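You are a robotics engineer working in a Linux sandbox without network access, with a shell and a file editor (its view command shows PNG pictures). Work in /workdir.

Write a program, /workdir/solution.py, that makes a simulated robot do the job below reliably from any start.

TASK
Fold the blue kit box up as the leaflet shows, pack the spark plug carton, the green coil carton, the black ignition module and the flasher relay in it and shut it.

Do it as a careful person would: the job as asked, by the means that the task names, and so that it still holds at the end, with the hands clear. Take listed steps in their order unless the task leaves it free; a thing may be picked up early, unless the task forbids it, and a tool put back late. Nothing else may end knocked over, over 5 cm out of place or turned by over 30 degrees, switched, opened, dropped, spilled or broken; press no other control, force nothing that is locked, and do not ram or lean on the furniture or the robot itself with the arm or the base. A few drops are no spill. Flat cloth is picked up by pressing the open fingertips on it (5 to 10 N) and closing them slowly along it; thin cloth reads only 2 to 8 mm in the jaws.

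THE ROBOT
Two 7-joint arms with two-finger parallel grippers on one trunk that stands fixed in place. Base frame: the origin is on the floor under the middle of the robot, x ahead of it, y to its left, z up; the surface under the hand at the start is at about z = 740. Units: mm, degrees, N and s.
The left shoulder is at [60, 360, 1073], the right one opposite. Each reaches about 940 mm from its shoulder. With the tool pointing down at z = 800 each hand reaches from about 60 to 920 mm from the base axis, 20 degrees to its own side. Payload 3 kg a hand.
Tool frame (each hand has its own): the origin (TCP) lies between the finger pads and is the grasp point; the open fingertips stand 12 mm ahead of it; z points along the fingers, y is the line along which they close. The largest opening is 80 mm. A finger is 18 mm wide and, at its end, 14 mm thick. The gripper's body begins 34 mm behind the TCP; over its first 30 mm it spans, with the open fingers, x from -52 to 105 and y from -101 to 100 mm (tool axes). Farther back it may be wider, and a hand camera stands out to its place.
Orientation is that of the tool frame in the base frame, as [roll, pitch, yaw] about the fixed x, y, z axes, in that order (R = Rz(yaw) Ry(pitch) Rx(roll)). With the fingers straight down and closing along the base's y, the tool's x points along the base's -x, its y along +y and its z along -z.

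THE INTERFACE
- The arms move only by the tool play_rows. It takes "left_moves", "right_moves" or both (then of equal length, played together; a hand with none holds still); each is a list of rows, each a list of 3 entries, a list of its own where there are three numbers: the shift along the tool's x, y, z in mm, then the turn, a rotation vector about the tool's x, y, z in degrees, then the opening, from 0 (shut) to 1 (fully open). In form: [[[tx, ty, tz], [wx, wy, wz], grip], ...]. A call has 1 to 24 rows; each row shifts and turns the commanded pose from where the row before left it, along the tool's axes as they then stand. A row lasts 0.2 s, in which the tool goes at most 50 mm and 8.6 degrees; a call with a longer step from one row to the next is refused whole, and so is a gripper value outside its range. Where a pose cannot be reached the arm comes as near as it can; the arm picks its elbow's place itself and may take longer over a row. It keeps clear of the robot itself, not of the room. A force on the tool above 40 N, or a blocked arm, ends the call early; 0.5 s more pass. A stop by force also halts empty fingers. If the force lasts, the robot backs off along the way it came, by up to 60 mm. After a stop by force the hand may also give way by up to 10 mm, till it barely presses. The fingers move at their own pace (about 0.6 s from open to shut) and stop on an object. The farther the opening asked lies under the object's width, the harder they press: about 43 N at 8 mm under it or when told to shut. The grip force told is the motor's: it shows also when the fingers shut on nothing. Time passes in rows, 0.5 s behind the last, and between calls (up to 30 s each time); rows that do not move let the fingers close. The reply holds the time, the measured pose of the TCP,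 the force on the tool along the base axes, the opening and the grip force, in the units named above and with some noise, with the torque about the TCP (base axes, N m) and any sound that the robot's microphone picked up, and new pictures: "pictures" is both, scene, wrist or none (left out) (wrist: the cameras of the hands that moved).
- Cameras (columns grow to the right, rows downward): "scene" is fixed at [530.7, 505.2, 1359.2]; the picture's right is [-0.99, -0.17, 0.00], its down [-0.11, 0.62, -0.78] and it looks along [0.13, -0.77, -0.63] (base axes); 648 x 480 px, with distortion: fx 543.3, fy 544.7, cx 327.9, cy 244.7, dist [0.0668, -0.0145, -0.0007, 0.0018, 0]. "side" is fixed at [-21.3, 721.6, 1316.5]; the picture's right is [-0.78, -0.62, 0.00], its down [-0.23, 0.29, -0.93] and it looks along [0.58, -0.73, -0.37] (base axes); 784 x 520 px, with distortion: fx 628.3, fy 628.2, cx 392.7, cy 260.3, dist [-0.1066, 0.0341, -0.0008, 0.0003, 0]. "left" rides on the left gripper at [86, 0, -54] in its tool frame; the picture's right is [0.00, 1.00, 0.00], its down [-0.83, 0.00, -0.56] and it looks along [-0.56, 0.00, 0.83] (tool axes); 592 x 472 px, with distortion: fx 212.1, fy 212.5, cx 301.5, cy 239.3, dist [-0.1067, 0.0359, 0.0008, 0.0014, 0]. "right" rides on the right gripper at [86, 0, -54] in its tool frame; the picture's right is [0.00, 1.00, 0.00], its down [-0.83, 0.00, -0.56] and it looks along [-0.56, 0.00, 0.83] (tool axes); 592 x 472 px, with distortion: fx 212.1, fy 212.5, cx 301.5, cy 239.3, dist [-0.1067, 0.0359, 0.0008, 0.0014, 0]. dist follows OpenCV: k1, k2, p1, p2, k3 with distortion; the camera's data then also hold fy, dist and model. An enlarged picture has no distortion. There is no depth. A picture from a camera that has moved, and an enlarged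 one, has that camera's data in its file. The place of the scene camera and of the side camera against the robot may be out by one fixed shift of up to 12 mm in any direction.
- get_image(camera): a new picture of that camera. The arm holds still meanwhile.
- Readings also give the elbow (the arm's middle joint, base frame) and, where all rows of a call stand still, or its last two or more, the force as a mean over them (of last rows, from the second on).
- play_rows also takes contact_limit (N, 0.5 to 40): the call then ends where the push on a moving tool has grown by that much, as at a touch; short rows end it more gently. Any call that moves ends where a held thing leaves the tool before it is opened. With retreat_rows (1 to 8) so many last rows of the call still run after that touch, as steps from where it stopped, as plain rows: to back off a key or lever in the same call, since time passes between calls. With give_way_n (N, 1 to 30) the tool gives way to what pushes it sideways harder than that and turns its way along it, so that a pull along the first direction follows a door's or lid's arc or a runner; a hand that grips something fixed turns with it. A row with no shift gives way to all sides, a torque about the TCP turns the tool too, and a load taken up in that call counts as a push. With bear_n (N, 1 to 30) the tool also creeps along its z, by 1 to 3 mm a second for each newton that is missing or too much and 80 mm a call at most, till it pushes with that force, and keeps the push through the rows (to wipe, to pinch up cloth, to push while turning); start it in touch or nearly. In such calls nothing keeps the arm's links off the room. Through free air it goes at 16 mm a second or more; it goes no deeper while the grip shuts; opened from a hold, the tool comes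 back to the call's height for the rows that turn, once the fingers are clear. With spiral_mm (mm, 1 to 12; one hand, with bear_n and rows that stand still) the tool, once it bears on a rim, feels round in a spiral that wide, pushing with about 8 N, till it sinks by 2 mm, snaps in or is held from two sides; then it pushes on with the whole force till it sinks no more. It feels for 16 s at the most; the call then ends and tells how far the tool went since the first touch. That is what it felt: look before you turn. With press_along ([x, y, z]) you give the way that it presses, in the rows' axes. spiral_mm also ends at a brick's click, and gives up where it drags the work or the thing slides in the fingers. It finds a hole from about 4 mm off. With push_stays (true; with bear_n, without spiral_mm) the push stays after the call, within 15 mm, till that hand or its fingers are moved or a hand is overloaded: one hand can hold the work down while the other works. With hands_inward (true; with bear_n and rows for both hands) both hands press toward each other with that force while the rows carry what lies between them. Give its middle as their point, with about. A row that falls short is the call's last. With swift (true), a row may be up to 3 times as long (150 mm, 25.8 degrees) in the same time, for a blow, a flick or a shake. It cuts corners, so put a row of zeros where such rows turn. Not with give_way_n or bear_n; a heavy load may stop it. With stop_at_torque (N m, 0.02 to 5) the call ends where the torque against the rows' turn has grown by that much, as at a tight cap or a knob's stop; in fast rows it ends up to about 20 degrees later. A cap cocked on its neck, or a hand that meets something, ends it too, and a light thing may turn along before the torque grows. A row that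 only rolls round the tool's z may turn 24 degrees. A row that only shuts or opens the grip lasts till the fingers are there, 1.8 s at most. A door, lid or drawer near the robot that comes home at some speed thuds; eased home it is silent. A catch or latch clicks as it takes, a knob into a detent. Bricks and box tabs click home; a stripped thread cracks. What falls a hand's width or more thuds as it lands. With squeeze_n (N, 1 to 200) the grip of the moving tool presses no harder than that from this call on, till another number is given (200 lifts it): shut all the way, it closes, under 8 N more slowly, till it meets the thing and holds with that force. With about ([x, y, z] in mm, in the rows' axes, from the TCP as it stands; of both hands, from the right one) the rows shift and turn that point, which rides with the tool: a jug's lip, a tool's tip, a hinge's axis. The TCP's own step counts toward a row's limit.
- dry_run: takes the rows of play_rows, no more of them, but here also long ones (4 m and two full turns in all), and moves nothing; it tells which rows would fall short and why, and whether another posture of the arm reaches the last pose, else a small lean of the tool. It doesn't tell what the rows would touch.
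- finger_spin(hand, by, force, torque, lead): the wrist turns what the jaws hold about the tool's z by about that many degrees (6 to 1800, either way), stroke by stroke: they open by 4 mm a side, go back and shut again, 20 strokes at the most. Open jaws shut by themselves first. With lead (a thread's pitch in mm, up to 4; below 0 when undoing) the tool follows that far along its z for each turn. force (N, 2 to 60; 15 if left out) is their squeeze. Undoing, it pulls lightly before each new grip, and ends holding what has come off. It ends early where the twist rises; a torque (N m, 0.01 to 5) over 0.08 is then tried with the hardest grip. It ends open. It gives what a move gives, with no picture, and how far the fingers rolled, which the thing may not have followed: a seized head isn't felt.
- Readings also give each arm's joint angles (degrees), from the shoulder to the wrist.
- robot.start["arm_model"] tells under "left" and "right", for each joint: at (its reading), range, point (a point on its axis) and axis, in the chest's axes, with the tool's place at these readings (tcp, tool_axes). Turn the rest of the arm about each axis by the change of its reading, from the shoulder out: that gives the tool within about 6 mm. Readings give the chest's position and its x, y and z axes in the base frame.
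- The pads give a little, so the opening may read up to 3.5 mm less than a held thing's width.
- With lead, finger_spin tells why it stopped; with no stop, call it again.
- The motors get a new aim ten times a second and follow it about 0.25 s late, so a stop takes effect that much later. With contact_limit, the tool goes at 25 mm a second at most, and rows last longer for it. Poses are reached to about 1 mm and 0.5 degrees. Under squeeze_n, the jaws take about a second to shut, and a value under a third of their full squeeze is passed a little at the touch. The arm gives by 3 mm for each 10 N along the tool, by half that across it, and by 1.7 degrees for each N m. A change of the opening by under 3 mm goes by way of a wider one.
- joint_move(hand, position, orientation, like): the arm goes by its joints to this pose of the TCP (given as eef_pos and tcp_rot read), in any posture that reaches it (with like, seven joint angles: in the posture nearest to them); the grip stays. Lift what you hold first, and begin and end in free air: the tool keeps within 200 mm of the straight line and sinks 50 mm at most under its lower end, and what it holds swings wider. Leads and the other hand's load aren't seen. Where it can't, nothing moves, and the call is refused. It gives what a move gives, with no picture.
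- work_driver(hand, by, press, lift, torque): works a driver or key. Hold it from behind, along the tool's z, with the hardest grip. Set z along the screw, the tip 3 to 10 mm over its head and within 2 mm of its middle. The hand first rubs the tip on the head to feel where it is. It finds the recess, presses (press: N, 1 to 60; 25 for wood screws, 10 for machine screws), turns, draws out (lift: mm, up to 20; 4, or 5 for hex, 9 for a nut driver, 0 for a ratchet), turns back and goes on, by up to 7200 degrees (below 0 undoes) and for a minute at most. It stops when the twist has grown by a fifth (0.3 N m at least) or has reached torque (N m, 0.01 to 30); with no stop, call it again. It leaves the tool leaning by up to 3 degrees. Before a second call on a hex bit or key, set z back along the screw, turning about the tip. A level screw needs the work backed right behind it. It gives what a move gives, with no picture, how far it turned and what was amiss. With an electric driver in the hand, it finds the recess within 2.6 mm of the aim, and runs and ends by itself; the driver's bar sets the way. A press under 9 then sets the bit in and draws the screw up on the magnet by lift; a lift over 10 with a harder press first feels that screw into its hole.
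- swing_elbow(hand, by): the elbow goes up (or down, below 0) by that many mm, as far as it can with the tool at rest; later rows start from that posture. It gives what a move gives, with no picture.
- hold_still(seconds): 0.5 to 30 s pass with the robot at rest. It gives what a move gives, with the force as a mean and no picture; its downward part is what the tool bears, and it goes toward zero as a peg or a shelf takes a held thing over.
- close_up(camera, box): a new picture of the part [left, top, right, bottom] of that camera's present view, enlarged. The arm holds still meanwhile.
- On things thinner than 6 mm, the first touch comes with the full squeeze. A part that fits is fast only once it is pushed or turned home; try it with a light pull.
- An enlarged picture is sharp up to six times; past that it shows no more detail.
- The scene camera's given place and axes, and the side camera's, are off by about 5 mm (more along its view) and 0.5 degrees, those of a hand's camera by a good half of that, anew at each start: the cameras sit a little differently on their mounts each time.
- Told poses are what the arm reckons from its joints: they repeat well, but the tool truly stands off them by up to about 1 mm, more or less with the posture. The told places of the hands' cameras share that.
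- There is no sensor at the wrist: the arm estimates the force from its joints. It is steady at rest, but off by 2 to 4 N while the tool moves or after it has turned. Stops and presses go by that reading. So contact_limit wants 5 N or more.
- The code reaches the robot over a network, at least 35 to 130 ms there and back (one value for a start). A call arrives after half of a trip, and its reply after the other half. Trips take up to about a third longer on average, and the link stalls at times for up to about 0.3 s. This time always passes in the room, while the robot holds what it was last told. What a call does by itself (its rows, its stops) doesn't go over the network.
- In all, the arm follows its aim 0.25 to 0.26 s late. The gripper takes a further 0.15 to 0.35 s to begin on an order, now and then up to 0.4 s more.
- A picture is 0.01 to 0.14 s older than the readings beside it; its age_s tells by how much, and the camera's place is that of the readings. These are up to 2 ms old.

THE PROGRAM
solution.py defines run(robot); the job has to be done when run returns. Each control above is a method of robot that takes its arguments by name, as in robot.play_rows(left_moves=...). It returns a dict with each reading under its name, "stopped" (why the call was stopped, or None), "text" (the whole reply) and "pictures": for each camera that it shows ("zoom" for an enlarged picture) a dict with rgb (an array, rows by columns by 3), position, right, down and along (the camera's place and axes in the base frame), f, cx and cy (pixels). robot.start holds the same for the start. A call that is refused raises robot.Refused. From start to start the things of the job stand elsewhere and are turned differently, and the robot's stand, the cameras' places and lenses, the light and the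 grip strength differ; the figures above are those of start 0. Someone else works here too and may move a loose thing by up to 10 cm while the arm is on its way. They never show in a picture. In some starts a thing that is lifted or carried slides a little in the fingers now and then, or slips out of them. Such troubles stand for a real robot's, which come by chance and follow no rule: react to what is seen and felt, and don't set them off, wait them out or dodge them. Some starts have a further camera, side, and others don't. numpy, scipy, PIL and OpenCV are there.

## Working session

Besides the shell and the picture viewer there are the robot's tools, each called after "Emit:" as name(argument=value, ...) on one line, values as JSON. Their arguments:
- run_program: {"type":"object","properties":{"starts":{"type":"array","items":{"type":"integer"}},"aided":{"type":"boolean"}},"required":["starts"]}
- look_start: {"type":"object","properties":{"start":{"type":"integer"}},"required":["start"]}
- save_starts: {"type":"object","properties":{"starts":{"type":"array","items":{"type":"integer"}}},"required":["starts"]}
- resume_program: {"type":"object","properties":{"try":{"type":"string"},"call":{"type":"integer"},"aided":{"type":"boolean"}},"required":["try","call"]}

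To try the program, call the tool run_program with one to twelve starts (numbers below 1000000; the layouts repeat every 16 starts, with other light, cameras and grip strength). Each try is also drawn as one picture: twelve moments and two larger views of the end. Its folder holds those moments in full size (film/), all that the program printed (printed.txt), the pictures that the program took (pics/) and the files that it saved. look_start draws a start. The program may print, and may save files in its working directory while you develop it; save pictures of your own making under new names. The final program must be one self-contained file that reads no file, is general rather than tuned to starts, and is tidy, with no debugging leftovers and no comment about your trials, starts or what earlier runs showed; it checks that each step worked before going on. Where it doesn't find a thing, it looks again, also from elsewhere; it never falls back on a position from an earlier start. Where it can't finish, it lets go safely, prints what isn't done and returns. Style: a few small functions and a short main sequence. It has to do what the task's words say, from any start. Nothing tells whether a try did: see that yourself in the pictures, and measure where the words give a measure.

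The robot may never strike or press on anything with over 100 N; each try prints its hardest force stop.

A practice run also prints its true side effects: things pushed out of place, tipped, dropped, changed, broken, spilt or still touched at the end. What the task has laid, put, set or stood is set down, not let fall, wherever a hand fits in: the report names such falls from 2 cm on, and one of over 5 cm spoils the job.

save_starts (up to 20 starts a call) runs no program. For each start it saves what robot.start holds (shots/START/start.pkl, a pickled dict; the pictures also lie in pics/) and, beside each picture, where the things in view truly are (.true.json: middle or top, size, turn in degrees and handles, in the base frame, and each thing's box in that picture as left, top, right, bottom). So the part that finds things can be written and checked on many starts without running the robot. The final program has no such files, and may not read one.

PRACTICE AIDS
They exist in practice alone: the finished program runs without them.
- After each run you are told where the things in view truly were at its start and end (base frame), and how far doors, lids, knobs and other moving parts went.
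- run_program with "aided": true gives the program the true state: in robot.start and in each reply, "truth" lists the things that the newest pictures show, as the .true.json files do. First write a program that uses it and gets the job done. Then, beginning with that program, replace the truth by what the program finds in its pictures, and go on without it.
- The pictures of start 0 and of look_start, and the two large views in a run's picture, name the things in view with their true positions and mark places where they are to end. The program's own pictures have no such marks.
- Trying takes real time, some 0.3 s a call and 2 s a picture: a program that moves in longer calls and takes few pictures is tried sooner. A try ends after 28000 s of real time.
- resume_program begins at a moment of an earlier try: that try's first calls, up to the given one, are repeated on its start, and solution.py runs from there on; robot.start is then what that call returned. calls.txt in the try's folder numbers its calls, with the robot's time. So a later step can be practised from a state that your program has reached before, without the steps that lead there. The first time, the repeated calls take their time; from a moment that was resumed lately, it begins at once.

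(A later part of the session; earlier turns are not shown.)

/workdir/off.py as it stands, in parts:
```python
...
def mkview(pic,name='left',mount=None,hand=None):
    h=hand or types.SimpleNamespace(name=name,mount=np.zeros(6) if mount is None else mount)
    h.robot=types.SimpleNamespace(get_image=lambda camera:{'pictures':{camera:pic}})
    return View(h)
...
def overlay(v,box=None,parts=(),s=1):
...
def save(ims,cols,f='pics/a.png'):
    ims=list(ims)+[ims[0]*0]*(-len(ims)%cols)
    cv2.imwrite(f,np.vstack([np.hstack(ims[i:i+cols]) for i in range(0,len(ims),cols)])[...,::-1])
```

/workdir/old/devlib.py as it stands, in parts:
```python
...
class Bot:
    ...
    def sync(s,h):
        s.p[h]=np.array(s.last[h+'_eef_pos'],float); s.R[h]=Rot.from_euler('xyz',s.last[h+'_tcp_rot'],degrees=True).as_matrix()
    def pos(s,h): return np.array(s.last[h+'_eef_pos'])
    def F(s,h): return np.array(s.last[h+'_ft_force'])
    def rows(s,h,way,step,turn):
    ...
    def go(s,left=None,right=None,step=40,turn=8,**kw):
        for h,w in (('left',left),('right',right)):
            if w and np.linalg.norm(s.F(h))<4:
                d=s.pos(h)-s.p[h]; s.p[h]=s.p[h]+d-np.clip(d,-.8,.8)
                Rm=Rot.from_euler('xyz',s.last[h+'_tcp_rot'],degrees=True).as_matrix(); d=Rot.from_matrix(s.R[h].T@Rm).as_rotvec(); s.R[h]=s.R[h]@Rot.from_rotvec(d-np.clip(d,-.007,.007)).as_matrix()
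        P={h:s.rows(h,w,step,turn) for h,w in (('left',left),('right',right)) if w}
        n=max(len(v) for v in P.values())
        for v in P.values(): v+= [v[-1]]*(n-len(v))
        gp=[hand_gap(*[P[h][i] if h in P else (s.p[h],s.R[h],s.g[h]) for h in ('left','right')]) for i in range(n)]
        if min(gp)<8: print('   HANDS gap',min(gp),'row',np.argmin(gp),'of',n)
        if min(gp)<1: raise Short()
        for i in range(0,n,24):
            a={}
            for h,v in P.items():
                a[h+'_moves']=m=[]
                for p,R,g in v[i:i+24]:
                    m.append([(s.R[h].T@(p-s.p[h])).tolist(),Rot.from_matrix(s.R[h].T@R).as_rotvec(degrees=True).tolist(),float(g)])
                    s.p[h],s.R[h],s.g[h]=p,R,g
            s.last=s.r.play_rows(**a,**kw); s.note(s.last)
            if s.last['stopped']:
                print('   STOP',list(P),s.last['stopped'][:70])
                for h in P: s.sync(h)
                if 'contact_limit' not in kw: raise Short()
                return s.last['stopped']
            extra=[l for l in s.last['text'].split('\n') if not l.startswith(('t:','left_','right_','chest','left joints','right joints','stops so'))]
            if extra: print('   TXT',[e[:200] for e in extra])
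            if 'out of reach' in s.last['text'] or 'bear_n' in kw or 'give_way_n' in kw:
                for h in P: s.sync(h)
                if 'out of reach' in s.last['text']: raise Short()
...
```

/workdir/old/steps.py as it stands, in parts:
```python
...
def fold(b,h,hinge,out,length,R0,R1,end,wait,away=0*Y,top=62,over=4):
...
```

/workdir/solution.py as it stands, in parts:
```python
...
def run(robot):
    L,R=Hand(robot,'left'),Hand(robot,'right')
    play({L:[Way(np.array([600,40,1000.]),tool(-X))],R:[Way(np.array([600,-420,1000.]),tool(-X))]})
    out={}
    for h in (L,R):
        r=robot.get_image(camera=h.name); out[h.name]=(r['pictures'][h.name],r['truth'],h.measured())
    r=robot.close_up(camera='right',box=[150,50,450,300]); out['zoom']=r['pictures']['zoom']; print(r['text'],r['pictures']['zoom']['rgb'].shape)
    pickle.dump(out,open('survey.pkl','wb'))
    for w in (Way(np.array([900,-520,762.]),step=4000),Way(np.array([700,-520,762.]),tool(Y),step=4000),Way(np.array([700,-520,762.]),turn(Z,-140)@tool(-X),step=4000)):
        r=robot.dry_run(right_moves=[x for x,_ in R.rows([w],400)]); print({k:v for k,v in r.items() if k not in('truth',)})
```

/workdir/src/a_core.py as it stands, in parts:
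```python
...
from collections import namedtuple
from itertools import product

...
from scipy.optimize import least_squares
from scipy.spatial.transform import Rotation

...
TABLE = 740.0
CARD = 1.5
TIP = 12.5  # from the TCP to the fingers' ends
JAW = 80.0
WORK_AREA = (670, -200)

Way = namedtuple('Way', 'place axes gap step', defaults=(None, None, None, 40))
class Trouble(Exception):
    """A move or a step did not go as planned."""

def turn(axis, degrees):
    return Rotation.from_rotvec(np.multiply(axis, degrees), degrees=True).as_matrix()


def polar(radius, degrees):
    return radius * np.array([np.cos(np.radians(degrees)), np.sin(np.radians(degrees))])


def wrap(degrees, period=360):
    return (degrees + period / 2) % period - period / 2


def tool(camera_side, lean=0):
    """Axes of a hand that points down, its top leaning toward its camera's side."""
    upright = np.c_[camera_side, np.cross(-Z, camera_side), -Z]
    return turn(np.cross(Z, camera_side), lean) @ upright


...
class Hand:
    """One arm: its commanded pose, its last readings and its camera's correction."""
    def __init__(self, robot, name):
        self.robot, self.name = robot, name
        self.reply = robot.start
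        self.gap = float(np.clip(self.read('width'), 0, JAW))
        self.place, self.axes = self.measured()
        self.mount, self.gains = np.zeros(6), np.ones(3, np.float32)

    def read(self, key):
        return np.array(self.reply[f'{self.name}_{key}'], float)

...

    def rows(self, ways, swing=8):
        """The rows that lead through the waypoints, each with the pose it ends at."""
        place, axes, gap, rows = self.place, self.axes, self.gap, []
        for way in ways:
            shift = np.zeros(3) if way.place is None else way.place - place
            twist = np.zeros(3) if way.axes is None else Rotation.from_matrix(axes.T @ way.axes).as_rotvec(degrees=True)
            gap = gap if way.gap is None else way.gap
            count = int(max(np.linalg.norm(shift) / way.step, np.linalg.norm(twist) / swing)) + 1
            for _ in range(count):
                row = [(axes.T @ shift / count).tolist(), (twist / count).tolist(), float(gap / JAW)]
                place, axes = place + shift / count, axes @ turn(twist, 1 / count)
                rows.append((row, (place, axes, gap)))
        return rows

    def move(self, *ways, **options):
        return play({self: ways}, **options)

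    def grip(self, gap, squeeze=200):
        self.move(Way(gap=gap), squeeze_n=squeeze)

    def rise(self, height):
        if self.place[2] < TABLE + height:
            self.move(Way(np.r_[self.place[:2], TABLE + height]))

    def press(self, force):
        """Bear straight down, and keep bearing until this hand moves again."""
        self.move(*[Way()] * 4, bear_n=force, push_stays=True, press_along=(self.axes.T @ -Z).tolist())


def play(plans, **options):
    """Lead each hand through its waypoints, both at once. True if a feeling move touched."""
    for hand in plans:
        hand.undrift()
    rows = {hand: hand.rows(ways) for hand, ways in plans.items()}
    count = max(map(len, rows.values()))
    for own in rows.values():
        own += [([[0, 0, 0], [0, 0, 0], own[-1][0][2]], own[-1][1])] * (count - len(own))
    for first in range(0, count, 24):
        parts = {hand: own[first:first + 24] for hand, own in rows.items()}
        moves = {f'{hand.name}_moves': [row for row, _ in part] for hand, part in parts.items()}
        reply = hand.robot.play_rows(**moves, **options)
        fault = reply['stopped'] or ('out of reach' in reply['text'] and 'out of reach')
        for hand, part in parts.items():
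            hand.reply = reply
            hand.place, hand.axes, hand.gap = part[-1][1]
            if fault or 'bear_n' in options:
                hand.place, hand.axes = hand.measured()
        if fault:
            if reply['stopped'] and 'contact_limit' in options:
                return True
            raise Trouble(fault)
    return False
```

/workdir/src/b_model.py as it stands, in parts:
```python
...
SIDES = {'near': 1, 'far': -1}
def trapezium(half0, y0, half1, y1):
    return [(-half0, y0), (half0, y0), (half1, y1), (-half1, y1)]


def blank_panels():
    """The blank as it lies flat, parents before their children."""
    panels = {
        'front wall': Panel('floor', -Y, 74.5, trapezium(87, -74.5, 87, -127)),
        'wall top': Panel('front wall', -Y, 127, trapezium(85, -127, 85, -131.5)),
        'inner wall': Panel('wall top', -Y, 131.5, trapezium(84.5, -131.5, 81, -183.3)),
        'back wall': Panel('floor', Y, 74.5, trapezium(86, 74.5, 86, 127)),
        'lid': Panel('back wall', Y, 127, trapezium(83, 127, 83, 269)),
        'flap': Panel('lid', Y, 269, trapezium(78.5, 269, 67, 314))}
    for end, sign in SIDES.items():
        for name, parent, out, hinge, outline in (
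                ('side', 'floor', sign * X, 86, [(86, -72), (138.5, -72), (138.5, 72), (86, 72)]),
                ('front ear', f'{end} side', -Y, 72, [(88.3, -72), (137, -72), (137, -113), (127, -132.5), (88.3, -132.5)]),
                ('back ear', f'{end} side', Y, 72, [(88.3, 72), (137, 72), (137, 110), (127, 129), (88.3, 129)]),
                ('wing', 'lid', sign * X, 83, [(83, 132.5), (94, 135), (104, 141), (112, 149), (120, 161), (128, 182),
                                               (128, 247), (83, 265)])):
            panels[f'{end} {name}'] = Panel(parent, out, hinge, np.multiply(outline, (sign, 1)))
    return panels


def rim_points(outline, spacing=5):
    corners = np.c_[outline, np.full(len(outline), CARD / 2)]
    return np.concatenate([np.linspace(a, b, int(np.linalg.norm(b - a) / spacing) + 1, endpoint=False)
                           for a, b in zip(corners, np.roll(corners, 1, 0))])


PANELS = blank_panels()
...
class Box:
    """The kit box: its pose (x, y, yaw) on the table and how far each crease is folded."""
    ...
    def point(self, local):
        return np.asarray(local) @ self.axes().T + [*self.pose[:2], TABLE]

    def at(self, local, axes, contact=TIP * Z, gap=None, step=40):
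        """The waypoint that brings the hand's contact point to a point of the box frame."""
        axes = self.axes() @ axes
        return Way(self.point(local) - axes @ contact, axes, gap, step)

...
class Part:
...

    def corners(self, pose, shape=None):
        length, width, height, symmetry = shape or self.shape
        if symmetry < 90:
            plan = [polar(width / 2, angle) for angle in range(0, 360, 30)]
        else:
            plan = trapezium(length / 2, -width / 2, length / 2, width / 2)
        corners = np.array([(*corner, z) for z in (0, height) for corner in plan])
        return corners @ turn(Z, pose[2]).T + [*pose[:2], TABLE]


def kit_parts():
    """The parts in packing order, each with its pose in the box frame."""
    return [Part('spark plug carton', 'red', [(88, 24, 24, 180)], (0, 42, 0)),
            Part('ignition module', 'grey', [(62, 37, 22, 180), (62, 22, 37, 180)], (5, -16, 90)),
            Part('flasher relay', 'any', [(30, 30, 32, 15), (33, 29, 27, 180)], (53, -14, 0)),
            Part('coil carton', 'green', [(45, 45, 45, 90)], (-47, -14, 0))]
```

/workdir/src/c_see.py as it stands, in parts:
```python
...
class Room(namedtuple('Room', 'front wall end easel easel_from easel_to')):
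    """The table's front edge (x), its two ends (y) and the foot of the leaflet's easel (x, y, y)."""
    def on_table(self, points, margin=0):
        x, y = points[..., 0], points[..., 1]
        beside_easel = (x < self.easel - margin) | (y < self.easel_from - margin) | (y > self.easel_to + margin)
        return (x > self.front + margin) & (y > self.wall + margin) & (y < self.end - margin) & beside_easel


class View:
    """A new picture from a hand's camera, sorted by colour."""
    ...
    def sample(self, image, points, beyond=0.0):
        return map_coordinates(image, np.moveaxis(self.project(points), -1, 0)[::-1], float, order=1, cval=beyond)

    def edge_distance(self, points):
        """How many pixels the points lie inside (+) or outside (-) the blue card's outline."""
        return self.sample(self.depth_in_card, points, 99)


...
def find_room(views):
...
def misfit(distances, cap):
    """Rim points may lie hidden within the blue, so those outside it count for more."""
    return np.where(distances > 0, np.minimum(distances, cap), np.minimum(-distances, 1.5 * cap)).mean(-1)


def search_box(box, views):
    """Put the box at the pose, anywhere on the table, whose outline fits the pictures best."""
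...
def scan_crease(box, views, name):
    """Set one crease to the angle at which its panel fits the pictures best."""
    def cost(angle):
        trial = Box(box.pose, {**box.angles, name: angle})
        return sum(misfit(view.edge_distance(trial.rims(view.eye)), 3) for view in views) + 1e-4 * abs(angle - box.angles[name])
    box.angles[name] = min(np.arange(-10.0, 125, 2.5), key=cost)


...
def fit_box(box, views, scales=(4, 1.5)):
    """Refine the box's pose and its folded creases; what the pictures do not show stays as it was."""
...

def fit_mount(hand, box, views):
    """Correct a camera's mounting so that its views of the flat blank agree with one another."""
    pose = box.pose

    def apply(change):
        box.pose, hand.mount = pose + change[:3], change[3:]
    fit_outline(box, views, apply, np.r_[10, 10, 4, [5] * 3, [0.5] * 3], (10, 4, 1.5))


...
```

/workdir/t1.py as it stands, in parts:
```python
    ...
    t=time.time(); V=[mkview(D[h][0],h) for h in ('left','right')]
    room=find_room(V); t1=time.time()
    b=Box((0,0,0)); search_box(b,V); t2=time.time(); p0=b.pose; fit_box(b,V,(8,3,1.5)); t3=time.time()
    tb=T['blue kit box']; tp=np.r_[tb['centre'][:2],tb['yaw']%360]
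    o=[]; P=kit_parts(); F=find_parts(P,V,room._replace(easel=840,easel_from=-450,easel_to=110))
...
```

```bash
cd /workdir && python3 - <<'E'
s=open('src/a_core.py').read()
s=s.replace("from itertools import product","from contextlib import suppress\nfrom itertools import product")
s=s.replace('''def turn(axis, degrees):''','''class Slip(Trouble):
    """What a hand held has left it."""


def turn(axis, degrees):''')
s=s.replace("        self.robot, self.name = robot, name\n","        self.robot, self.name, self.side = robot, name, 1 if name == 'left' else -1\n")
s=s.replace('''    def move(self, *ways, **options):''','''    def roll(self, axes):
        """The hand's turn about the vertical, counted within the range of its wrist."""
        return wrap(np.degrees(np.arctan2(-axes[1, 0], -axes[0, 0])) + 75 * self.side) - 75 * self.side

    def route(self, way, height):
        """Waypoints that lead up to that height over the table, and across to above the given one."""
        start, above = (np.r_[place[:2], max(place[2], TABLE + height)] for place in (self.place, way.place))
        rolls = self.roll(self.axes), self.roll(way.axes)
        halfway = [Way((start + above) / 2, turn(Z, np.diff(rolls)[0] / 2) @ self.axes)] if np.ptp(rolls) > 150 else []
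        return [Way(start), *halfway, Way(above, way.axes, way.gap)]

    def reaches(self, way):
        shoulder = np.array([60, 360 * self.side, 1073])
        if np.linalg.norm(way.place - 300 * way.axes[:, 2] - shoulder) > 775:
            return False
        rows = self.rows([step._replace(step=4000) for step in (*self.route(way, 110), way)], swing=360)
        return 'fall short' not in self.robot.dry_run(**{f'{self.name}_moves': [row for row, _ in rows]})['text']

    def travel(self, way, height=110):
        self.move(*self.route(way, height))

    def move(self, *ways, **options):''')
s=s.replace("            raise Trouble(fault)","            raise (Slip if 'left the tool' in fault else Trouble)(fault)")
s=s.replace("            hand.reply = reply\n","            hand.reply, hand.clicks = reply, hand.clicks + reply['text'].count('click')\n")
s=s.replace("        self.reply = robot.start\n","        self.reply, self.clicks = robot.start, 0\n")
open('src/a_core.py','w').write(s)
s=open('src/b_model.py').read()
s=s.replace('''    def corners(self, pose, shape=None):''','''    def rim(self, pose):
        """Points round the part's top, as high as the relay's pins if it is round."""
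        corners = self.corners(pose)
        height = self.shape[2] + (10 if self.shape[3] < 90 else 2)
        return rim_points(corners[:len(corners) // 2, :2]) + (TABLE + height) * Z

    def corners(self, pose, shape=None):''')
open('src/b_model.py','w').write(s)
E
cat > src/d_handle.py <<'E'


# ---------------------------------------------------------------- keeping track

class Cell:
    """The two hands and all that is known of the table."""

    def __init__(self, robot):
        self.robot = robot
        self.left, self.right = self.hands = Hand(robot, 'left'), Hand(robot, 'right')
        self.box, self.parts, self.room = Box(WORK_POSE), kit_parts(), None


def astray(box, views):
    """Does much of the box's supposed outline lie on bare table?"""
    rims = [box.rims(view.eye) for view in views]
    return max(np.mean((view.sample(view.maps['wood'], rim) > 0.5) & (view.edge_distance(rim) < -5))
               for view, rim in zip(views, rims)) > 0.06


def track(box, views, *creases):
    """Bring the box's pose and the named creases up to date, searching afresh if the box has been moved."""
    for search in (False, True):
        if search:
            search_box(box, views)
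        fit_box(box, views, (8, 4, 1.5) if search else (4, 1.5))
        for name in creases:
            scan_crease(box, views, name)
        fit_box(box, views, (2, 1))
        if not astray(box, views):
            return
    raise Trouble('the box does not look as expected')


def look(box, hand, way, *creases):
    hand.travel(way, 90)
    hand.move(way)
    track(box, [View(hand)], *creases)


def withdraw(cell, ahead=0):
    """Raise both hands to where their cameras see the whole table."""
    play({hand: hand.route(Way(np.array([583 + ahead, y, TABLE + 260]), tool(-X, 8), JAW), 110)
          for hand, y in zip(cell.hands, (200, -420))})


def survey(cell, *creases):
    """Find the box and, while it is open, the parts; from a second place if need be."""
    missing = set(cell.parts)
    for ahead in (0, 90):
        withdraw(cell, ahead)
        views = [View(hand) for hand in cell.hands]
        if not ahead:
            cell.room = cell.room or find_room(views)
            track(cell.box, views, *creases)
        if cell.box.angles['lid'] > 20:
            return
        missing -= set(find_parts(cell.parts, views, cell.room))
        if not missing:
            return
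    raise Trouble('cannot find the ' + ' or the '.join(part.name for part in missing))


# ---------------------------------------------------------------- handling the parts

def hand_blocks(gap):
    """Opposite corners, in tool axes, of the blocks that make up a hand."""
    blocks = [((-26, -104, -130), (26, 104, -34)), ((-53, -20, -88), (-26, 20, -44)), ((78, -18, -88), (112, 18, -48)),
              ((26, -8, -105), (80, 8, -70)), ((-50, -50, -260), (50, 50, -130))]
    for sign, (half, thick, start, end) in product((1, -1), ((14, 26, -34, -6), (9, 14, -6, TIP))):
        blocks.append(((-half, sign * gap / 2, start), (half, sign * (gap / 2 + thick), end)))
    return np.sort(blocks, axis=1)


def is_free(cell, way, part):
    """Is there room at this waypoint for a hand that is after the given part?"""
    room, blocks = cell.room, hand_blocks(way.gap)
    x, y, z = (np.array([corner for block in blocks for corner in product(*block.T)]) @ way.axes.T + way.place).T
    at_easel = (x > room.easel + 0.25 * (z - TABLE) - 5) & (y > room.easel_from - 25) & (y < room.easel_to + 25)
    if at_easel.any() or y.min() < room.wall + 7 or z.min() < TABLE + 3:
        return False
    rims = cell.box.rims(way.place)
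    points = np.concatenate([rims[rims[:, 2] > TABLE + 8] - 3 * Z] + [other.rim(other.pose) for other in cell.parts if other is not part])
    points = ((points - way.place) @ way.axes)[:, None]
    return not ((points > blocks[:, 0] - 4) & (points < blocks[:, 1] + 4)).all(2).any()


def hand_for(cell, part):
    return cell.left if part.pose[1] > -150 else cell.right


def first_possible(cell, hand, part, choices):
    """Of (cost, waypoint) pairs, the cheapest waypoint that is free and in reach."""
    ways = (way for _, way in sorted(choices, key=lambda choice: choice[0]))
    return next((way for way in ways if is_free(cell, way, part) and hand.reaches(way)), None)


def plan_grasp(cell, hand, part, square):
    """A square grasp is upright and straight across the part's width, as the box's walls demand."""
    length, width, height, symmetry = part.shape
    place = np.r_[part.pose[:2], TABLE + max(22, height - 11)]
    leans, skews = ([0], [0]) if square else ((0, -10, 10, -20, 20, -30), (0, -15, 15, -30, 30))
    choices = []
    for lean, skew, heading in product(leans, skews, range(0, 360, symmetry if square else min(symmetry, 90))):
        span = width if heading % symmetry == 0 else length
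        axes = tool(np.r_[polar(1, part.pose[2] + heading + skew), 0], lean)
        cost = abs(lean) + 1.5 * abs(skew) + span - width + abs(hand.roll(axes) + 30 * hand.side) / 10
        choices += [(cost - margin, Way(place, axes, span + margin + abs(skew) / 3)) for margin in (24, 12)]
    return first_possible(cell, hand, part, [choice for choice in choices if choice[1].gap <= JAW])


def pick(cell, hand, part, square):
    """Look at the part from close above until it stays where it was seen, then grip it."""
    settled = False
    for _ in range(5):
        grasp = plan_grasp(cell, hand, part, square)
        if grasp is None:
            raise Trouble(f'no room to grip the {part.name}')
        hand.travel(grasp, 120)
        if settled:
            break
        before = part.pose
        if part not in find_parts(cell.parts, [View(hand)], cell.room):
            raise Trouble(f'the {part.name} is not where it was')
        settled = np.linalg.norm((part.pose - before)[:2]) < 12
    hand.move(Way(grasp.place + 30 * Z, step=20))
    if hand.move(grasp._replace(step=4), contact_limit=8):
        raise Trouble(f'the fingers met something beside the {part.name}')
    hand.grip(0, squeeze=35)
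    if not part.shape[1] - 5 < hand.read('width') < (part.shape[1] + 7 if square else grasp.gap - 3):
        hand.grip(grasp.gap)
        raise Trouble(f'the {part.name} is not properly in the jaws')


def held_at(hand, part, pose, floor=0):
    """The waypoint at which a part that has just been gripped would rest at another pose."""
    spin = turn(Z, pose[2] - part.pose[2])
    place = spin @ (hand.place - [*part.pose[:2], 0]) + [*pose[:2], floor]
    return Way(place, spin @ hand.axes, min(JAW, hand.read('width') + 7))


def put(hand, part, way, lift):
    """Carry the gripped part at that height, lower it until it rests and let go."""
    if way is None:
        hand.grip(min(JAW, hand.read('width') + 10))
        raise Trouble(f'no room to set the {part.name} down')
    height = hand.place[2] - TABLE + lift
    hand.move(Way(hand.place + lift * Z, step=15))
    hand.travel(way._replace(gap=0), height)
    hand.move(Way(way.place - Z, step=2.5), contact_limit=5)
    hand.grip(way.gap)
    hand.rise(110)


def work_zone(box):
    """A map, 1 mm to the cell, of where the card and the hands will sweep the table."""
    goal = Box(WORK_POSE)
    areas = [goal.point(np.c_[trapezium(half, start, half, end), [0] * 4])
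             for half, start, end in ((175, -190, 378), (35, -262, 0), (253, 225, 290))]
    for share in np.linspace(0, 2, 41):
        areas.append(Box(on_the_way(box, min(share, 1), max(share - 1, 0)), box.angles).rims(2 * TABLE * Z))
    zone = np.zeros((1400, 1100), np.uint8)
    for area in areas:
        cv2.fillConvexPoly(zone, cv2.convexHull(np.int32(area[:, :2] + (0, 900))), 1)
    return cv2.dilate(zone, np.ones((19, 19)))


def in_zone(zone, points):
    return map_coordinates(zone, (points[:, 1] + 900, points[:, 0]), order=0).any()


def parking_place(cell, hand, part, zone):
    """The nearest waypoint that leaves the gripped part out of the way, with room for a square grasp."""
    zone = cv2.dilate(zone, np.ones((17, 17)))
    others = np.concatenate([other.rim(other.pose)[:, :2] for other in cell.parts if other is not part])
    heading = np.degrees(np.arctan2(hand.axes[1, 0], hand.axes[0, 0]))
    choices = []
    for x, y, camera_side in product(range(530, 800, 15), range(-640, 260, 10), (90, 180, 270)):
        pose = x, y, part.pose[2] + camera_side - heading
        if zone[y + 900, x] or (y > -150) != (hand is cell.left) or np.hypot(x - 60, y - 360 * hand.side) > 755:
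            continue
        rim = part.rim(pose)
        if in_zone(zone, rim) or not cell.room.on_table(rim, 12).all() or cdist(rim[:, :2], others).min() < 50:
            continue
        way = held_at(hand, part, pose)
        upright = Way(way.place - 8 * Y + 8 * X, tool(np.r_[polar(1, camera_side), 0]), way.gap + 12)
        if is_free(cell, upright, part):
            choices.append((np.linalg.norm(way.place - hand.place) + abs(hand.roll(way.axes) + 30 * hand.side) / 3, way))
    return first_possible(cell, hand, part, choices)


def drag(hand, way, shift, degrees, force):
    """Press on something flat and slide it over the table."""
    hand.travel(way, 70)
    hand.move(Way(way.place + 18 * Z), Way(way.place + 3 * Z, step=8))
    hand.press(force)
    hand.move(Way(hand.place + np.r_[shift, 0], turn(Z, degrees) @ hand.axes, step=8), swing=3,
              bear_n=force, press_along=(hand.axes.T @ -Z).tolist())
    hand.rise(70)


def pull_out(cell, hand, part):
    """Slide a part that no grasp can reach toward the middle of the table."""
    top = np.r_[part.pose[:2], TABLE + part.shape[2] + 2]
    choices = []
    for heading, lean in product((0, 180), (0, -10, 10, -20, 20, -30)):
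        axes = tool(np.r_[polar(1, part.pose[2] + heading + 90), 0], lean)
        choices.append((abs(lean), Way(top - axes @ (9 * np.sign(lean), 0, TIP), axes, 25)))
    way = first_possible(cell, hand, part, choices)
    if way is None:
        raise Trouble(f'cannot get at the {part.name}')
    across = way.axes[:2, 0] / np.linalg.norm(way.axes[:2, 0])
    drag(hand, way, 40 * across * np.sign(across @ (WORK_AREA - part.pose[:2])), 0, 5)


def park(cell, part):
    hand = hand_for(cell, part)
    if plan_grasp(cell, hand, part, square=False) is None:
        return pull_out(cell, hand, part)
    pick(cell, hand, part, square=False)
    way = parking_place(cell, hand, part, work_zone(cell.box))
    put(hand, part, way, way and clearance(cell, part, way))


def clearance(cell, part, way):
    """How high the part has to be lifted to pass over what lies on its way."""
    points = np.concatenate([cell.box.rims(way.place)] + [other.rim(other.pose) for other in cell.parts if other is not part])
    near = cdist(points[:, :2], np.linspace(part.pose[:2], way.place[:2], 30)).min(1) < (60 if way.axes[2, 2] < -0.99 else 140)
    return np.max(points[near, 2], initial=TABLE) - TABLE + 14


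def is_packed(box, part):
    return (np.abs((part.rim(part.pose) - box.point((0, 0, 0))) @ box.axes())[:, :2] < (85, 70)).all() and box.angles['front wall'] > 70


def clear_table(cell):
    """Move the loose parts out of the way of the folding."""
    for _ in range(8):
        zone = work_zone(cell.box)
        parts = [part for part in cell.parts if in_zone(zone, part.rim(part.pose)) and not is_packed(cell.box, part)]
        if not parts:
            return
        park(cell, max(parts, key=lambda part: (plan_grasp(cell, hand_for(cell, part), part, False) is not None, part.shape[2])))
        survey(cell)
    raise Trouble('parts still lie in the way')


# ---------------------------------------------------------------- placing the blank

def on_the_way(box, slid, turned):
    """The box's pose once these shares of the shift and of the turn to the work pose are made."""
    middle = box.point(MIDDLE) + slid * (Box(WORK_POSE).point(MIDDLE) - box.point(MIDDLE))
    yaw = box.pose[2] + turned * wrap(WORK_POSE[2] - box.pose[2])
    return np.r_[(middle - turn(Z, yaw) @ MIDDLE)[:2], yaw]


def place_blank(cell):
    """Slide the blank to where both hands can work round it."""
    box, hand = cell.box, cell.right
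    for _ in range(12):
        shift, degrees = (Box(WORK_POSE).point(MIDDLE) - box.point(MIDDLE))[:2], wrap(WORK_POSE[2] - box.pose[2])
        if np.linalg.norm(shift) < 10 and abs(degrees) < 3:
            return
        if abs(degrees) > 40:
            shift[0] = min(shift[0], cell.room.easel - 280 - box.point(MIDDLE)[0])
            degrees *= np.linalg.norm(shift) < 20
        degrees = np.clip(DRAG_GAIN * degrees, -80, 80)
        drag(hand, Way(box.point(MIDDLE) + (TIP + CARD) * Z, turn(Z, -degrees / 2) @ tool(-X), JAW), DRAG_GAIN * shift, degrees, 7)
        hand.rise(200)
        views = [View(hand)]
        search_box(box, views)
        track(box, views)
    raise Trouble('the blank will not slide into place')


def calibrate(cell):
    """Learn how each camera sits on its hand from three views of the flat blank."""
    for hand in cell.hands:
        withdraw(cell)
        views = []
        for camera_side, y, height in ((Y, 90, 110), (X, 40, 190), (-Y, -30, 110)):
            hand.travel(cell.box.at((0, y, height), tool(camera_side)))
            views.append(View(hand))
        fit_mount(hand, cell.box, views)
        if astray(cell.box, views):
            hand.mount = np.zeros(6)
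            raise Trouble('the views of the blank do not agree')
E
cat > src/e_fold.py <<'E'


# ---------------------------------------------------------------- folding

FROM_BACK, FROM_FRONT = tool(Y, 15), tool(-Y, 15)  # leaning apart keeps the two forearms clear of each other


def hold(box, hand, point, axes, force):
    """Press the box down with open fingers, so that it stays put while the other hand works."""
    hand.travel(box.at(point, axes, gap=JAW))
    hand.move(box.at(np.add(point, 18 * Z), axes), box.at(np.add(point, 6 * Z), axes, step=8))
    hand.press(force)


def leading_edge(axes, out):
    """The lower edge of the shut fingers' end that faces against the direction out, in tool axes."""
    corners = np.array([(x, y, TIP) for x in (-9, 9) for y in (-14, 14)])
    for direction in (out, Z):
        along = corners @ axes.T @ direction
        corners = corners[along < along.min() + 0.1]
    return corners.mean(0)


def fingertip(box, name, offset, axes):
    """A maker of waypoints for the fingers' leading edge, given as (outward, upward) from a panel's crease."""
    panel = PANELS[name]
    contact = leading_edge(axes, panel.out)
    return lambda outward, upward, step=40: box.at((panel.hinge + outward) * panel.out + upward * Z + offset, axes, contact, 0, step)


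def prise(hand, tip, length, arc):
    """Press the fingertips against the edge of a flat panel and take it up along an arc."""
    hand.travel(tip(length + 7, 62), 75)
    hand.move(tip(length + 7, 20), tip(length + 6, 4, 8), tip(length + 6, -1.5, 2), tip(length - 4, -1.5, 2.5), Way(), squeeze_n=200)
    hand.move(*[tip(*point, 4) for point in arc])
    hand.move(tip(length + 4, arc[-1][1], 12))


def fold_up(cell, name, offset, lifting, pushing, end, seconds):
    """Fold a panel that lies on the table, and hold it bent past its goal, since the card springs back."""
    box, hand, panel = cell.box, cell.right, PANELS[name]
    length = max(np.dot(panel.outline, panel.out[:2])) - panel.hinge
    tip = fingertip(box, name, offset, pushing)
    if box.angles[name] < 14:
        prise(hand, fingertip(box, name, offset, lifting), length, [polar(length - 4, angle) for angle in range(0, 53, 4)])
    else:
        hand.travel(tip(length + 6, 62), 75)
    under = [tip(u + 0.5, max(5, v - 8), 6) for u, v in (polar(length - 2, angle) for angle in range(14, 90, 6))]
    over = [tip(*polar(length - 11, angle) + polar(CARD / 2, angle - 90) + (0, CARD / 2)) for angle in np.linspace(92, end, 10)]
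    hand.move(tip(length + 6, 6, 12), *under, *over)
    if seconds:
        cell.robot.hold_still(seconds=seconds)
    hand.move(*over[::-2], tip(30, length - 7), tip(30, 62))


def fold_ear(cell, hand, name, axes):
    """Push an ear round the end of its upright side, far into the tray."""
    panel = PANELS[name]
    outside = SIDES[name.split()[0]] * X

    def tip(angle, above=0, step=10):
        (cos, sin), crease = polar(1, angle), 86 * outside + panel.hinge * panel.out + (36 + above) * Z
        along, normal = cos * panel.out - sin * outside, cos * outside + sin * panel.out
        return cell.box.at(crease + 44 * along + normal * (CARD / 2 + np.abs(normal) @ (14, 9, 0)), axes, gap=0, step=step)
    start = min(cell.box.angles[name], 0)
    hand.travel(tip(start - 20), 85)
    hand.move(tip(start - 20, step=20), *[tip(angle) for angle in np.linspace(start - 5, 154, 16)])
    cell.robot.hold_still(seconds=12)
    hand.move(tip(130), tip(105), tip(80), tip(80, 35, 20))


def fold_pair(cell, hand, kind, lookout, fold, least):
    """Fold the near and the far panel of a kind, each until it stands."""
    box = cell.box
    names = [f'{end} {kind}' for end in SIDES]
    watched = names + [name for name, panel in PANELS.items() if panel.parent in names]
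    look(box, hand, box.at(*lookout), *watched)
    for name in names * 2:
        if box.angles[name] < least:
            fold(name)
            box.angles[name] = 90
            look(box, hand, box.at(*lookout), *watched)
    if min(box.angles[name] for name in names) < least:
        raise Trouble(f'a {kind} does not stand')


def fold_sides(cell):
    hold(cell.box, cell.left, (0, -108, 0), tool(X), 28)
    fold_pair(cell, cell.right, 'side', ((0, 120, 130), FROM_BACK),
              lambda name: fold_up(cell, name, 54 * Y, FROM_BACK, FROM_BACK, 150, 15), 80)


def fold_front_ears(cell):
    hold(cell.box, cell.right, (0, 170, 0), FROM_BACK, 25)
    fold_pair(cell, cell.left, 'front ear', ((0, -60, 110), FROM_FRONT), lambda name: fold_ear(cell, cell.left, name, FROM_FRONT), 75)


def roll_point(wall, roll, reach):
    """(outward, upward) of a point on the inner wall, with the front wall and the roll beyond it at these angles."""
    return polar(52, wall) + polar(reach, wall + roll)


def fold_front(cell):
    """Raise the front wall, roll the inner wall over the ears and press its tabs into the slots."""
    box, hand = cell.box, cell.left
    creases = 'front wall', 'wall top', 'inner wall'
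    hold(box, cell.right, (52, 113, 0), tool(X), 25)
    look(box, hand, box.at((0, -130, 130), FROM_FRONT), *creases)
    if sum(box.angles[name] for name in creases) < 20:
        arc = [roll_point(*angles, 52.5) for angles in ((1, 6), (3, 14), (7, 20), (12, 22), (20, 22), (28, 20), (36, 18), (44, 16))]
        prise(hand, fingertip(box, 'front wall', -12 * X, tool(-Y, -4)), 108.5, arc)

    def finger(outward, upward, step=6, gap=30):
        return box.at((-12, -74.5 - outward, upward), tool(X), (0, -gap / 2 - 14, TIP), gap, step)
    hand.travel(finger(118, 70), 85)
    hand.move(finger(115, 12, 40),
              *[finger(*roll_point(wall, roll, 54) - (0, 12)) for wall, roll in ((15, 0), (17, 14), (22, 28), (30, 30), (40, 30), (50, 30), (60, 30))],
              *[finger(*roll_point(wall, roll, 40) + (0, (roll - 30) / 15)) for wall, roll in ((70, 30), (80, 30), (90, 30), (90, 50), (90, 70), (90, 90))],
              finger(-41, 26, 4))
    for gap in (24, 18, 13, 8, 4):
        with suppress(Slip):
            hand.move(finger(-12.5 - gap, 26, 4, gap), *[Way()] * 4, squeeze_n=40)
    hand.grip(0, 40)
    hand.grip(16)
    hand.move(finger(-25, 12, 4, 16))
    hand.grip(0, 40)
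    hand.grip(24)
    hand.rise(85)
    hand.move(box.at((-12, -63, 62), tool(X), gap=0), *[Way()] * 4, box.at((-12, -63, 57), tool(X), step=3))
    hand.press(10)
    box.angles.update(dict.fromkeys(creases, 90))
    look(box, hand, box.at((0, -60, 110), FROM_FRONT), *creases)
    if hand.clicks < 2 or box.angles['front wall'] < 80:
        raise Trouble('the tabs have not clicked into their slots')


def fold_back_ears(cell):
    hold(cell.box, cell.left, (0, -73, 55), tool(-Y, 20), 15)
    fold_pair(cell, cell.right, 'back ear', ((0, 80, 110), FROM_BACK), lambda name: fold_ear(cell, cell.right, name, FROM_BACK), 80)


def fold_wings_and_flap(cell):
    """The flap is only creased lightly: its spring against the front wall is what keeps the lid shut."""
    box, lookout = cell.box, ((0, 260, 110), FROM_BACK)
    hold(box, cell.left, (0, 150, 0), FROM_FRONT, 25)
    fold_pair(cell, cell.right, 'wing', lookout, lambda name: fold_up(cell, name, 243 * Y, FROM_BACK, FROM_BACK, 156, 12), 85)
    if box.angles['flap'] < 30:
        fold_up(cell, 'flap', 0, tool(Y), tool(Y, 8), 92, 0)
        box.angles['flap'] = 45
        look(box, cell.right, box.at(*lookout), 'flap')
    if box.angles['flap'] < 30:
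        raise Trouble('the flap is not creased')
E
cat > src/f_main.py <<'E'


def set_up(cell):
    clear_table(cell)
    place_blank(cell)
    calibrate(cell)


STEPS = [set_up, fold_sides, fold_front_ears, fold_front, fold_back_ears, fold_wings_and_flap]
E
cat > src/dev.py <<'E'

# ======== dev harness
import pickle, builtins, os, time, traceback
np.set_printoptions(precision=1,suppress=True,linewidth=250)
def print(*a):
    with open('log.txt','a') as f: builtins.print(*a,file=f)
SHORT={n:''.join(w[0] for w in n.split()).upper() if ' ' in n else n for n in PANELS}; SHORT.update({'far wing':'FWG','near wing':'NWG'})
class Spy:
    def __init__(s,r): s.r=r; s.start=r.start; s.T={}; s.fresh={}; s.n=0; s.t=r.start['t']; s.pics=[]; s.verbose=False; s.note(r.start)
    def note(s,r):
        tr=r.get('truth') or []
        if isinstance(tr,dict): tr=tr.get('things',tr)
        for t in tr:
            n=t['name'].replace('blue kit box ','').replace('right ','near ').replace('left ','far ').replace('lid ','').replace('black ','').replace('green ',''); s.T[n]=s.fresh[n]=t
    def __getattr__(s,k):
        def call(**kw):
            r=getattr(s.r,k)(**kw); s.n+=1
            if k=='get_image': s.note(r); s.pics.append((s.n,kw['camera'],r['pictures'][kw['camera']]))
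            elif k!='dry_run':
                s.t=r['t']; s.fresh={}
                ex=[l[:150] for l in r['text'].split('\n') if not l.startswith(('t:','left_','right_','chest','left joints','right joints','stops so'))]
                hs=[h for h in ('left','right') if h+'_moves' in kw]
                F=max([np.linalg.norm(r[h+'_ft_force']) for h in hs]+[0])
                if r['stopped'] or [e for e in ex if 'push stays' not in e and 'bear' not in e] or (F>13 and 'bear_n' not in kw) or s.verbose: print('    #%d t=%.0f'%(s.n,s.t),r['stopped'] and r['stopped'][:50],ex[:3],*['%s %s F%s w%.1f'%(h[0],np.array(r[h+'_eef_pos']),np.array(r[h+'_ft_force']),r[h+'_width']) for h in hs])
                if r['right_elbow'][1]<-440: print('    ELBOW',s.n,r['right_elbow'])
            return r
        return call
def spy(name,after):
    f=globals()[name]
    def g(*a,**k):
        try: r=f(*a,**k)
        except Trouble: after(None,*a,**k); raise
        after(r,*a,**k); return r
    globals()[name]=g
def dump(kind,views,**k):
    pickle.dump(dict(kind=kind,pics=[(v.hand.name,v.picture,v.hand.mount,v.hand.gains) for v in views],T=dict(SPY.T),fresh=set(SPY.fresh),room=CELL.room and tuple(CELL.room),**k),open('d%04d_%s.pkl'%(SPY.n,kind),'wb'))
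_track=track
def track(box,views,*creases):
    dump('box',views,pose=box.pose,angles=dict(box.angles),creases=creases)
    try: _track(box,views,*creases)
    finally:
        t=SPY.fresh.get('blue kit box'); e=t and np.r_[box.pose[:2]-t['centre'][:2],wrap(box.pose[2]-t['yaw'])]
        print('  #%d t=%.0f box'%(SPY.n,SPY.t),''.join(v.hand.name[0] for v in views),box.pose,'err',e,' '.join('%s=%.0f%s'%(SHORT[n],a,'/%.0f'%SPY.fresh[n]['now'] if n in SPY.fresh else '') for n,a in box.angles.items() if abs(a)>3 or n in SPY.fresh and abs(SPY.fresh[n]['now'])>3))
_fp=find_parts
def find_parts(parts,views,room):
    dump('parts',views,parts=[(p.pose,p.shape) for p in parts])
    F=_fp(parts,views,room); o=[]
    for p in F:
        t=SPY.fresh.get(p.name); o.append('%s%s%s%s'%(p.name.split()[0],np.int32(p.pose),'*'*p.shapes.index(p.shape),'e'+str(np.int32(np.round(np.r_[p.pose[:2]-t['centre'][:2],wrap(p.pose[2]-t['yaw'],p.shape[3])]))) if t else ''))
    print('  #%d parts'%SPY.n,' '.join(' '.join(o).split()).replace('[ ','[')); return F
spy('fit_mount',lambda r,h,b,v:(dump('mount',v,pose=b.pose),print('  mount',h.name,np.round(h.mount,2).tolist(),b.pose,SPY.T.get('blue kit box',{}).get('centre'),SPY.T.get('blue kit box',{}).get('yaw'))))
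spy('pick',lambda r,c,h,p,square:print('  #%d pick'%SPY.n,p.name,h.name,h.place,'roll %.0f lean %.0f'%(h.roll(h.axes),-np.degrees(np.arcsin(h.axes[2,0]))),'w',h.read('width')))
spy('put',lambda r,h,p,w,l:print('  #%d put'%SPY.n,p.name,w and w.place,l))
spy('find_room',lambda r,v:print('  room',r and np.array(r)))
def state(c): return dict(box=(c.box.pose,c.box.angles),parts=[(p.pose,p.shape) for p in c.parts],room=tuple(c.room),hands=[(h.mount,h.gains,h.clicks) for h in c.hands])
def load(c,f):
    S=pickle.load(open(f,'rb')); c.box=Box(*S['box']); c.room=Room(*S['room'])
    for p,q in zip(c.parts,S['parts']): p.pose,p.shape=q
    for h,q in zip(c.hands,S['hands']): h.mount,h.gains,h.clicks=q
def run(robot):
    global SPY,CELL
    SPY=Spy(robot); CELL=c=Cell(SPY); t0=time.time()
    try:
        if RESUME: load(c,RESUME)
        survey(c)
        for i,step in list(enumerate(STEPS))[FIRST:LAST]:
            print('STEP',i,step.__name__,'#%d t=%.0f real %.0f'%(SPY.n,SPY.t,time.time()-t0)); pickle.dump(state(c),open('state%d.pkl'%i,'wb'))
            SPY.verbose=i in VERBOSE
            for k in range(TRIES):
                try: step(c); break
                except Trouble as e:
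                    print('  TROUBLE #%d'%SPY.n,e)
                    if k==TRIES-1: raise
                    survey(c)
            survey(c)
        print('END #%d t=%.0f real %.0f'%(SPY.n,SPY.t,time.time()-t0)); pickle.dump(state(c),open('state%d.pkl'%(i+1),'wb'))
    except Exception: print(traceback.format_exc()[-700:]); SPY.get_image(camera='scene')
E
cat > mk <<'E'
#!/bin/bash
# mk FIRST LAST [resume_state] [tries] [verbose]
cd /workdir; cat src/[a-f]_*.py src/dev.py > solution.py
echo "FIRST,LAST,RESUME,TRIES,VERBOSE=${1:-0},${2:-99},'${3:+/workdir/runs/$3/state$1.pkl}',${4:-1},[$5]" >> solution.py; python3 -c "import solution"
E
python3 - <<'E'
s=open('/workdir/src/a_core.py').read()
s=s.replace("WORK_AREA = (670, -200)","WORK_AREA = (670, -200)  # about the middle of the table\nWORK_POSE = (590, -110, 180)  # where the box suits both arms\nMIDDLE = (0, 60, 0)  # the blank's centre of mass\nDRAG_GAIN = 1.3  # card lags behind the fingers that slide it")
s=s.replace("from scipy.spatial.transform","from scipy.spatial.distance import cdist\nfrom scipy.spatial.transform")
s=s.replace("def play(plans, **options):","def play(plans, swing=8, **options):").replace("hand.rows(ways) for","hand.rows(ways, swing) for").replace("def rows(self, ways, swing=8)","def rows(self, ways, swing)")
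open('/workdir/src/a_core.py','w').write(s)
E
cat > lg <<'E'
#!/bin/bash
n=$(ls /workdir/runs|tail -1|cut -c1-3); for d in /workdir/runs/${n}_*; do echo $d; cut -c1-${1:-250} $d/log.txt | grep -vE "${2:-zzzz}"; done
E
./mk 0 1
```

```text
(no output)
```

Emit:
run_program(starts=[0], aided=true)

```text
start 0: the program ran to its end; ended at 6 s after 4 calls; force stops 0; side effects: none; picture: runs/051_start0/film.png
truly, at the start (base frame, mm): blue kit box middle [702.0, -192.0, 741.0], turned 160.0 degrees; spark plug carton middle [597.0, -518.0, 753.0], turned 42.0 degrees; blue kit box inside top [702.0, -193.0, 742.0], turned 160.0 degrees; green coil carton middle [797.0, -541.0, 762.0], turned -87.0 degrees; black ignition module middle [570.0, 108.0, 751.0], turned 87.0 degrees; flasher relay middle [805.0, 75.0, 760.0], turned -27.0 degrees; blue kit box right lid wing middle [536.0, -346.0, 741.0], turned to 0.0 degrees (shut 90.0, open 0.0); blue kit box lid flap middle [602.0, -465.0, 741.0], turned to -0.0 degrees (shut 90.0, open 0.0); blue kit box lid middle [634.0, -378.0, 741.0], turned to -0.0 degrees (shut 90.0, open 0.0); blue kit box right back ear middle [563.0, -248.0, 741.0], turned to 0.0 degrees (shut 90.0, open 0.0); blue kit box back wall middle [667.0, -287.0, 741.0], turned to -0.0 degrees (shut 90.0, open 0.0); blue kit box left lid wing middle [729.0, -416.0, 741.0], turned to 0.0 degrees (shut 90.0, open 0.0); blue kit box right front ear middle [632.0, -58.0, 741.0], turned to -0.0 degrees (shut 90.0, open 0.0); blue kit box right side middle [597.0, -154.0, 741.0], turned to -0.0 degrees (shut 90.0, open 0.0); blue kit box inner wall middle [756.0, -45.0, 741.0], turned to -0.0 degrees (shut 90.0, open 0.0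); blue kit box wall top middle [746.0, -71.0, 741.0], turned to -0.0 degrees (shut 90.0, open 0.0)
truly, at the end (base frame, mm): blue kit box middle [702.0, -192.0, 741.0], turned 160.0 degrees; spark plug carton middle [597.0, -518.0, 753.0], turned 42.0 degrees; blue kit box inside top [702.0, -193.0, 742.0], turned 160.0 degrees; green coil carton middle [797.0, -541.0, 762.0], turned -87.0 degrees; black ignition module middle [570.0, 108.0, 751.0], turned 87.0 degrees; flasher relay middle [805.0, 75.0, 760.0], turned -27.0 degrees; blue kit box lid flap middle [602.0, -465.0, 741.0], turned to -0.0 degrees (shut 90.0, open 0.0); blue kit box lid middle [634.0, -378.0, 741.0], turned to -0.0 degrees (shut 90.0, open 0.0); blue kit box right lid wing middle [536.0, -346.0, 741.0], turned to 0.0 degrees (shut 90.0, open 0.0); blue kit box left lid wing middle [729.0, -416.0, 741.0], turned to 0.0 degrees (shut 90.0, open 0.0); blue kit box back wall middle [667.0, -287.0, 741.0], turned to -0.0 degrees (shut 90.0, open 0.0); blue kit box right back ear middle [563.0, -248.0, 741.0], turned to 0.0 degrees (shut 90.0, open 0.0); blue kit box left back ear middle [773.0, -324.0, 741.0], turned to 0.0 degrees (shut 90.0, open 0.0); folded blue t-shirt middle [647.0, 451.0, 769.0], turned -89.0 degrees; folded blue t-shirt middle [655.0, 442.0, 749.0], turned -91.0 degrees; blue kit box right front ear middle [632.0, -58.0, 741.0], turned to -0.0 degrees (shut 90.0, open 0.0)
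truly, parts that move: blue kit box right lid wing turns from 90 (shut) to 0 (open) degrees: 0 at the start, 0 to 0 on the way, 0 at the end; blue kit box lid flap turns from 90 (shut) to 0 (open) degrees: -0 at the start, -0 to -0 on the way, -0 at the end; blue kit box lid turns from 90 (shut) to 0 (open) degrees: -0 at the start, -0 to -0 on the way, -0 at the end; blue kit box right back ear turns from 90 (shut) to 0 (open) degrees: 0 at the start, 0 to 0 on the way, 0 at the end; blue kit box back wall turns from 90 (shut) to 0 (open) degrees: -0 at the start, -0 to -0 on the way, -0 at the end; blue kit box left lid wing turns from 90 (shut) to 0 (open) degrees: 0 at the start, 0 to 0 on the way, 0 at the end; blue kit box right front ear turns from 90 (shut) to 0 (open) degrees: -0 at the start, -0 to -0 on the way, -0 at the end; blue kit box right side turns from 90 (shut) to 0 (open) degrees: -0 at the start, -0 to -0 on the way, -0 at the end
```

```bash
cd /workdir; ./lg
```

```text
/workdir/runs/051_start0
  room [ 505. -687.  207.  854. -402.   21.]
  #3 t=2 box lr [ 714.5 -145.2  249.7] err [12.5 46.8 89.7] 
Traceback (most recent call last):
  File "solution.py", line 968, in run
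    survey(c)
    ~~~~~~^^^
  File "solution.py", line 510, in survey
    track(cell.box, views, *creases)
    ~~~~~^^^^^^^^^^^^^^^^^^^^^^^^^^^
  File "solution.py", line 943, in track
    try: _track(box,views,*creases)
         ~~~~~~^^^^^^^^^^^^^^^^^^^^
  File "solution.py", line 487, in track
    raise Trouble('the box does not look as expected')
<run_path>.Trouble: the box does not look as expected
```

```bash
cd /workdir && cat >> off.py <<'E'
def loadd(f):
    D=pickle.load(open(f,'rb')); H={}
    for n,p,m,g in D['pics']: H.setdefault(n,types.SimpleNamespace(name=n,mount=m,gains=g))
    D['V']=[mkview(p,hand=H[n]) for n,p,m,g in D['pics']]
    t=D['T']['blue kit box']; D['tp']=np.r_[t['centre'][:2],t['yaw']%360]; D['room']=D['room'] and Room(*D['room'])
    return D
E
cat > t1.py <<'E'
from off import *
D=loadd('runs/051_start0/d0003_box.pkl'); V=D['V']; b=Box(D['tp']); print(astray(b,V))
for p in (D['tp'],D['tp']+[7,7,2.5],[714.5,-145.2,249.7]):
    print([misfit(v.edge_distance(Box(p).rims(v.eye)),8) for v in V])
save([overlay(v,b,s=1.3) for v in V],2)
E
python3 t1.py
```

```text
False
[np.float64(6.289595335605544), np.float64(5.0164616139548)]
[np.float64(6.223885727326269), np.float64(5.977704432536011)]
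[np.float64(4.988442331339274), np.float64(5.4447985676076875)]
```

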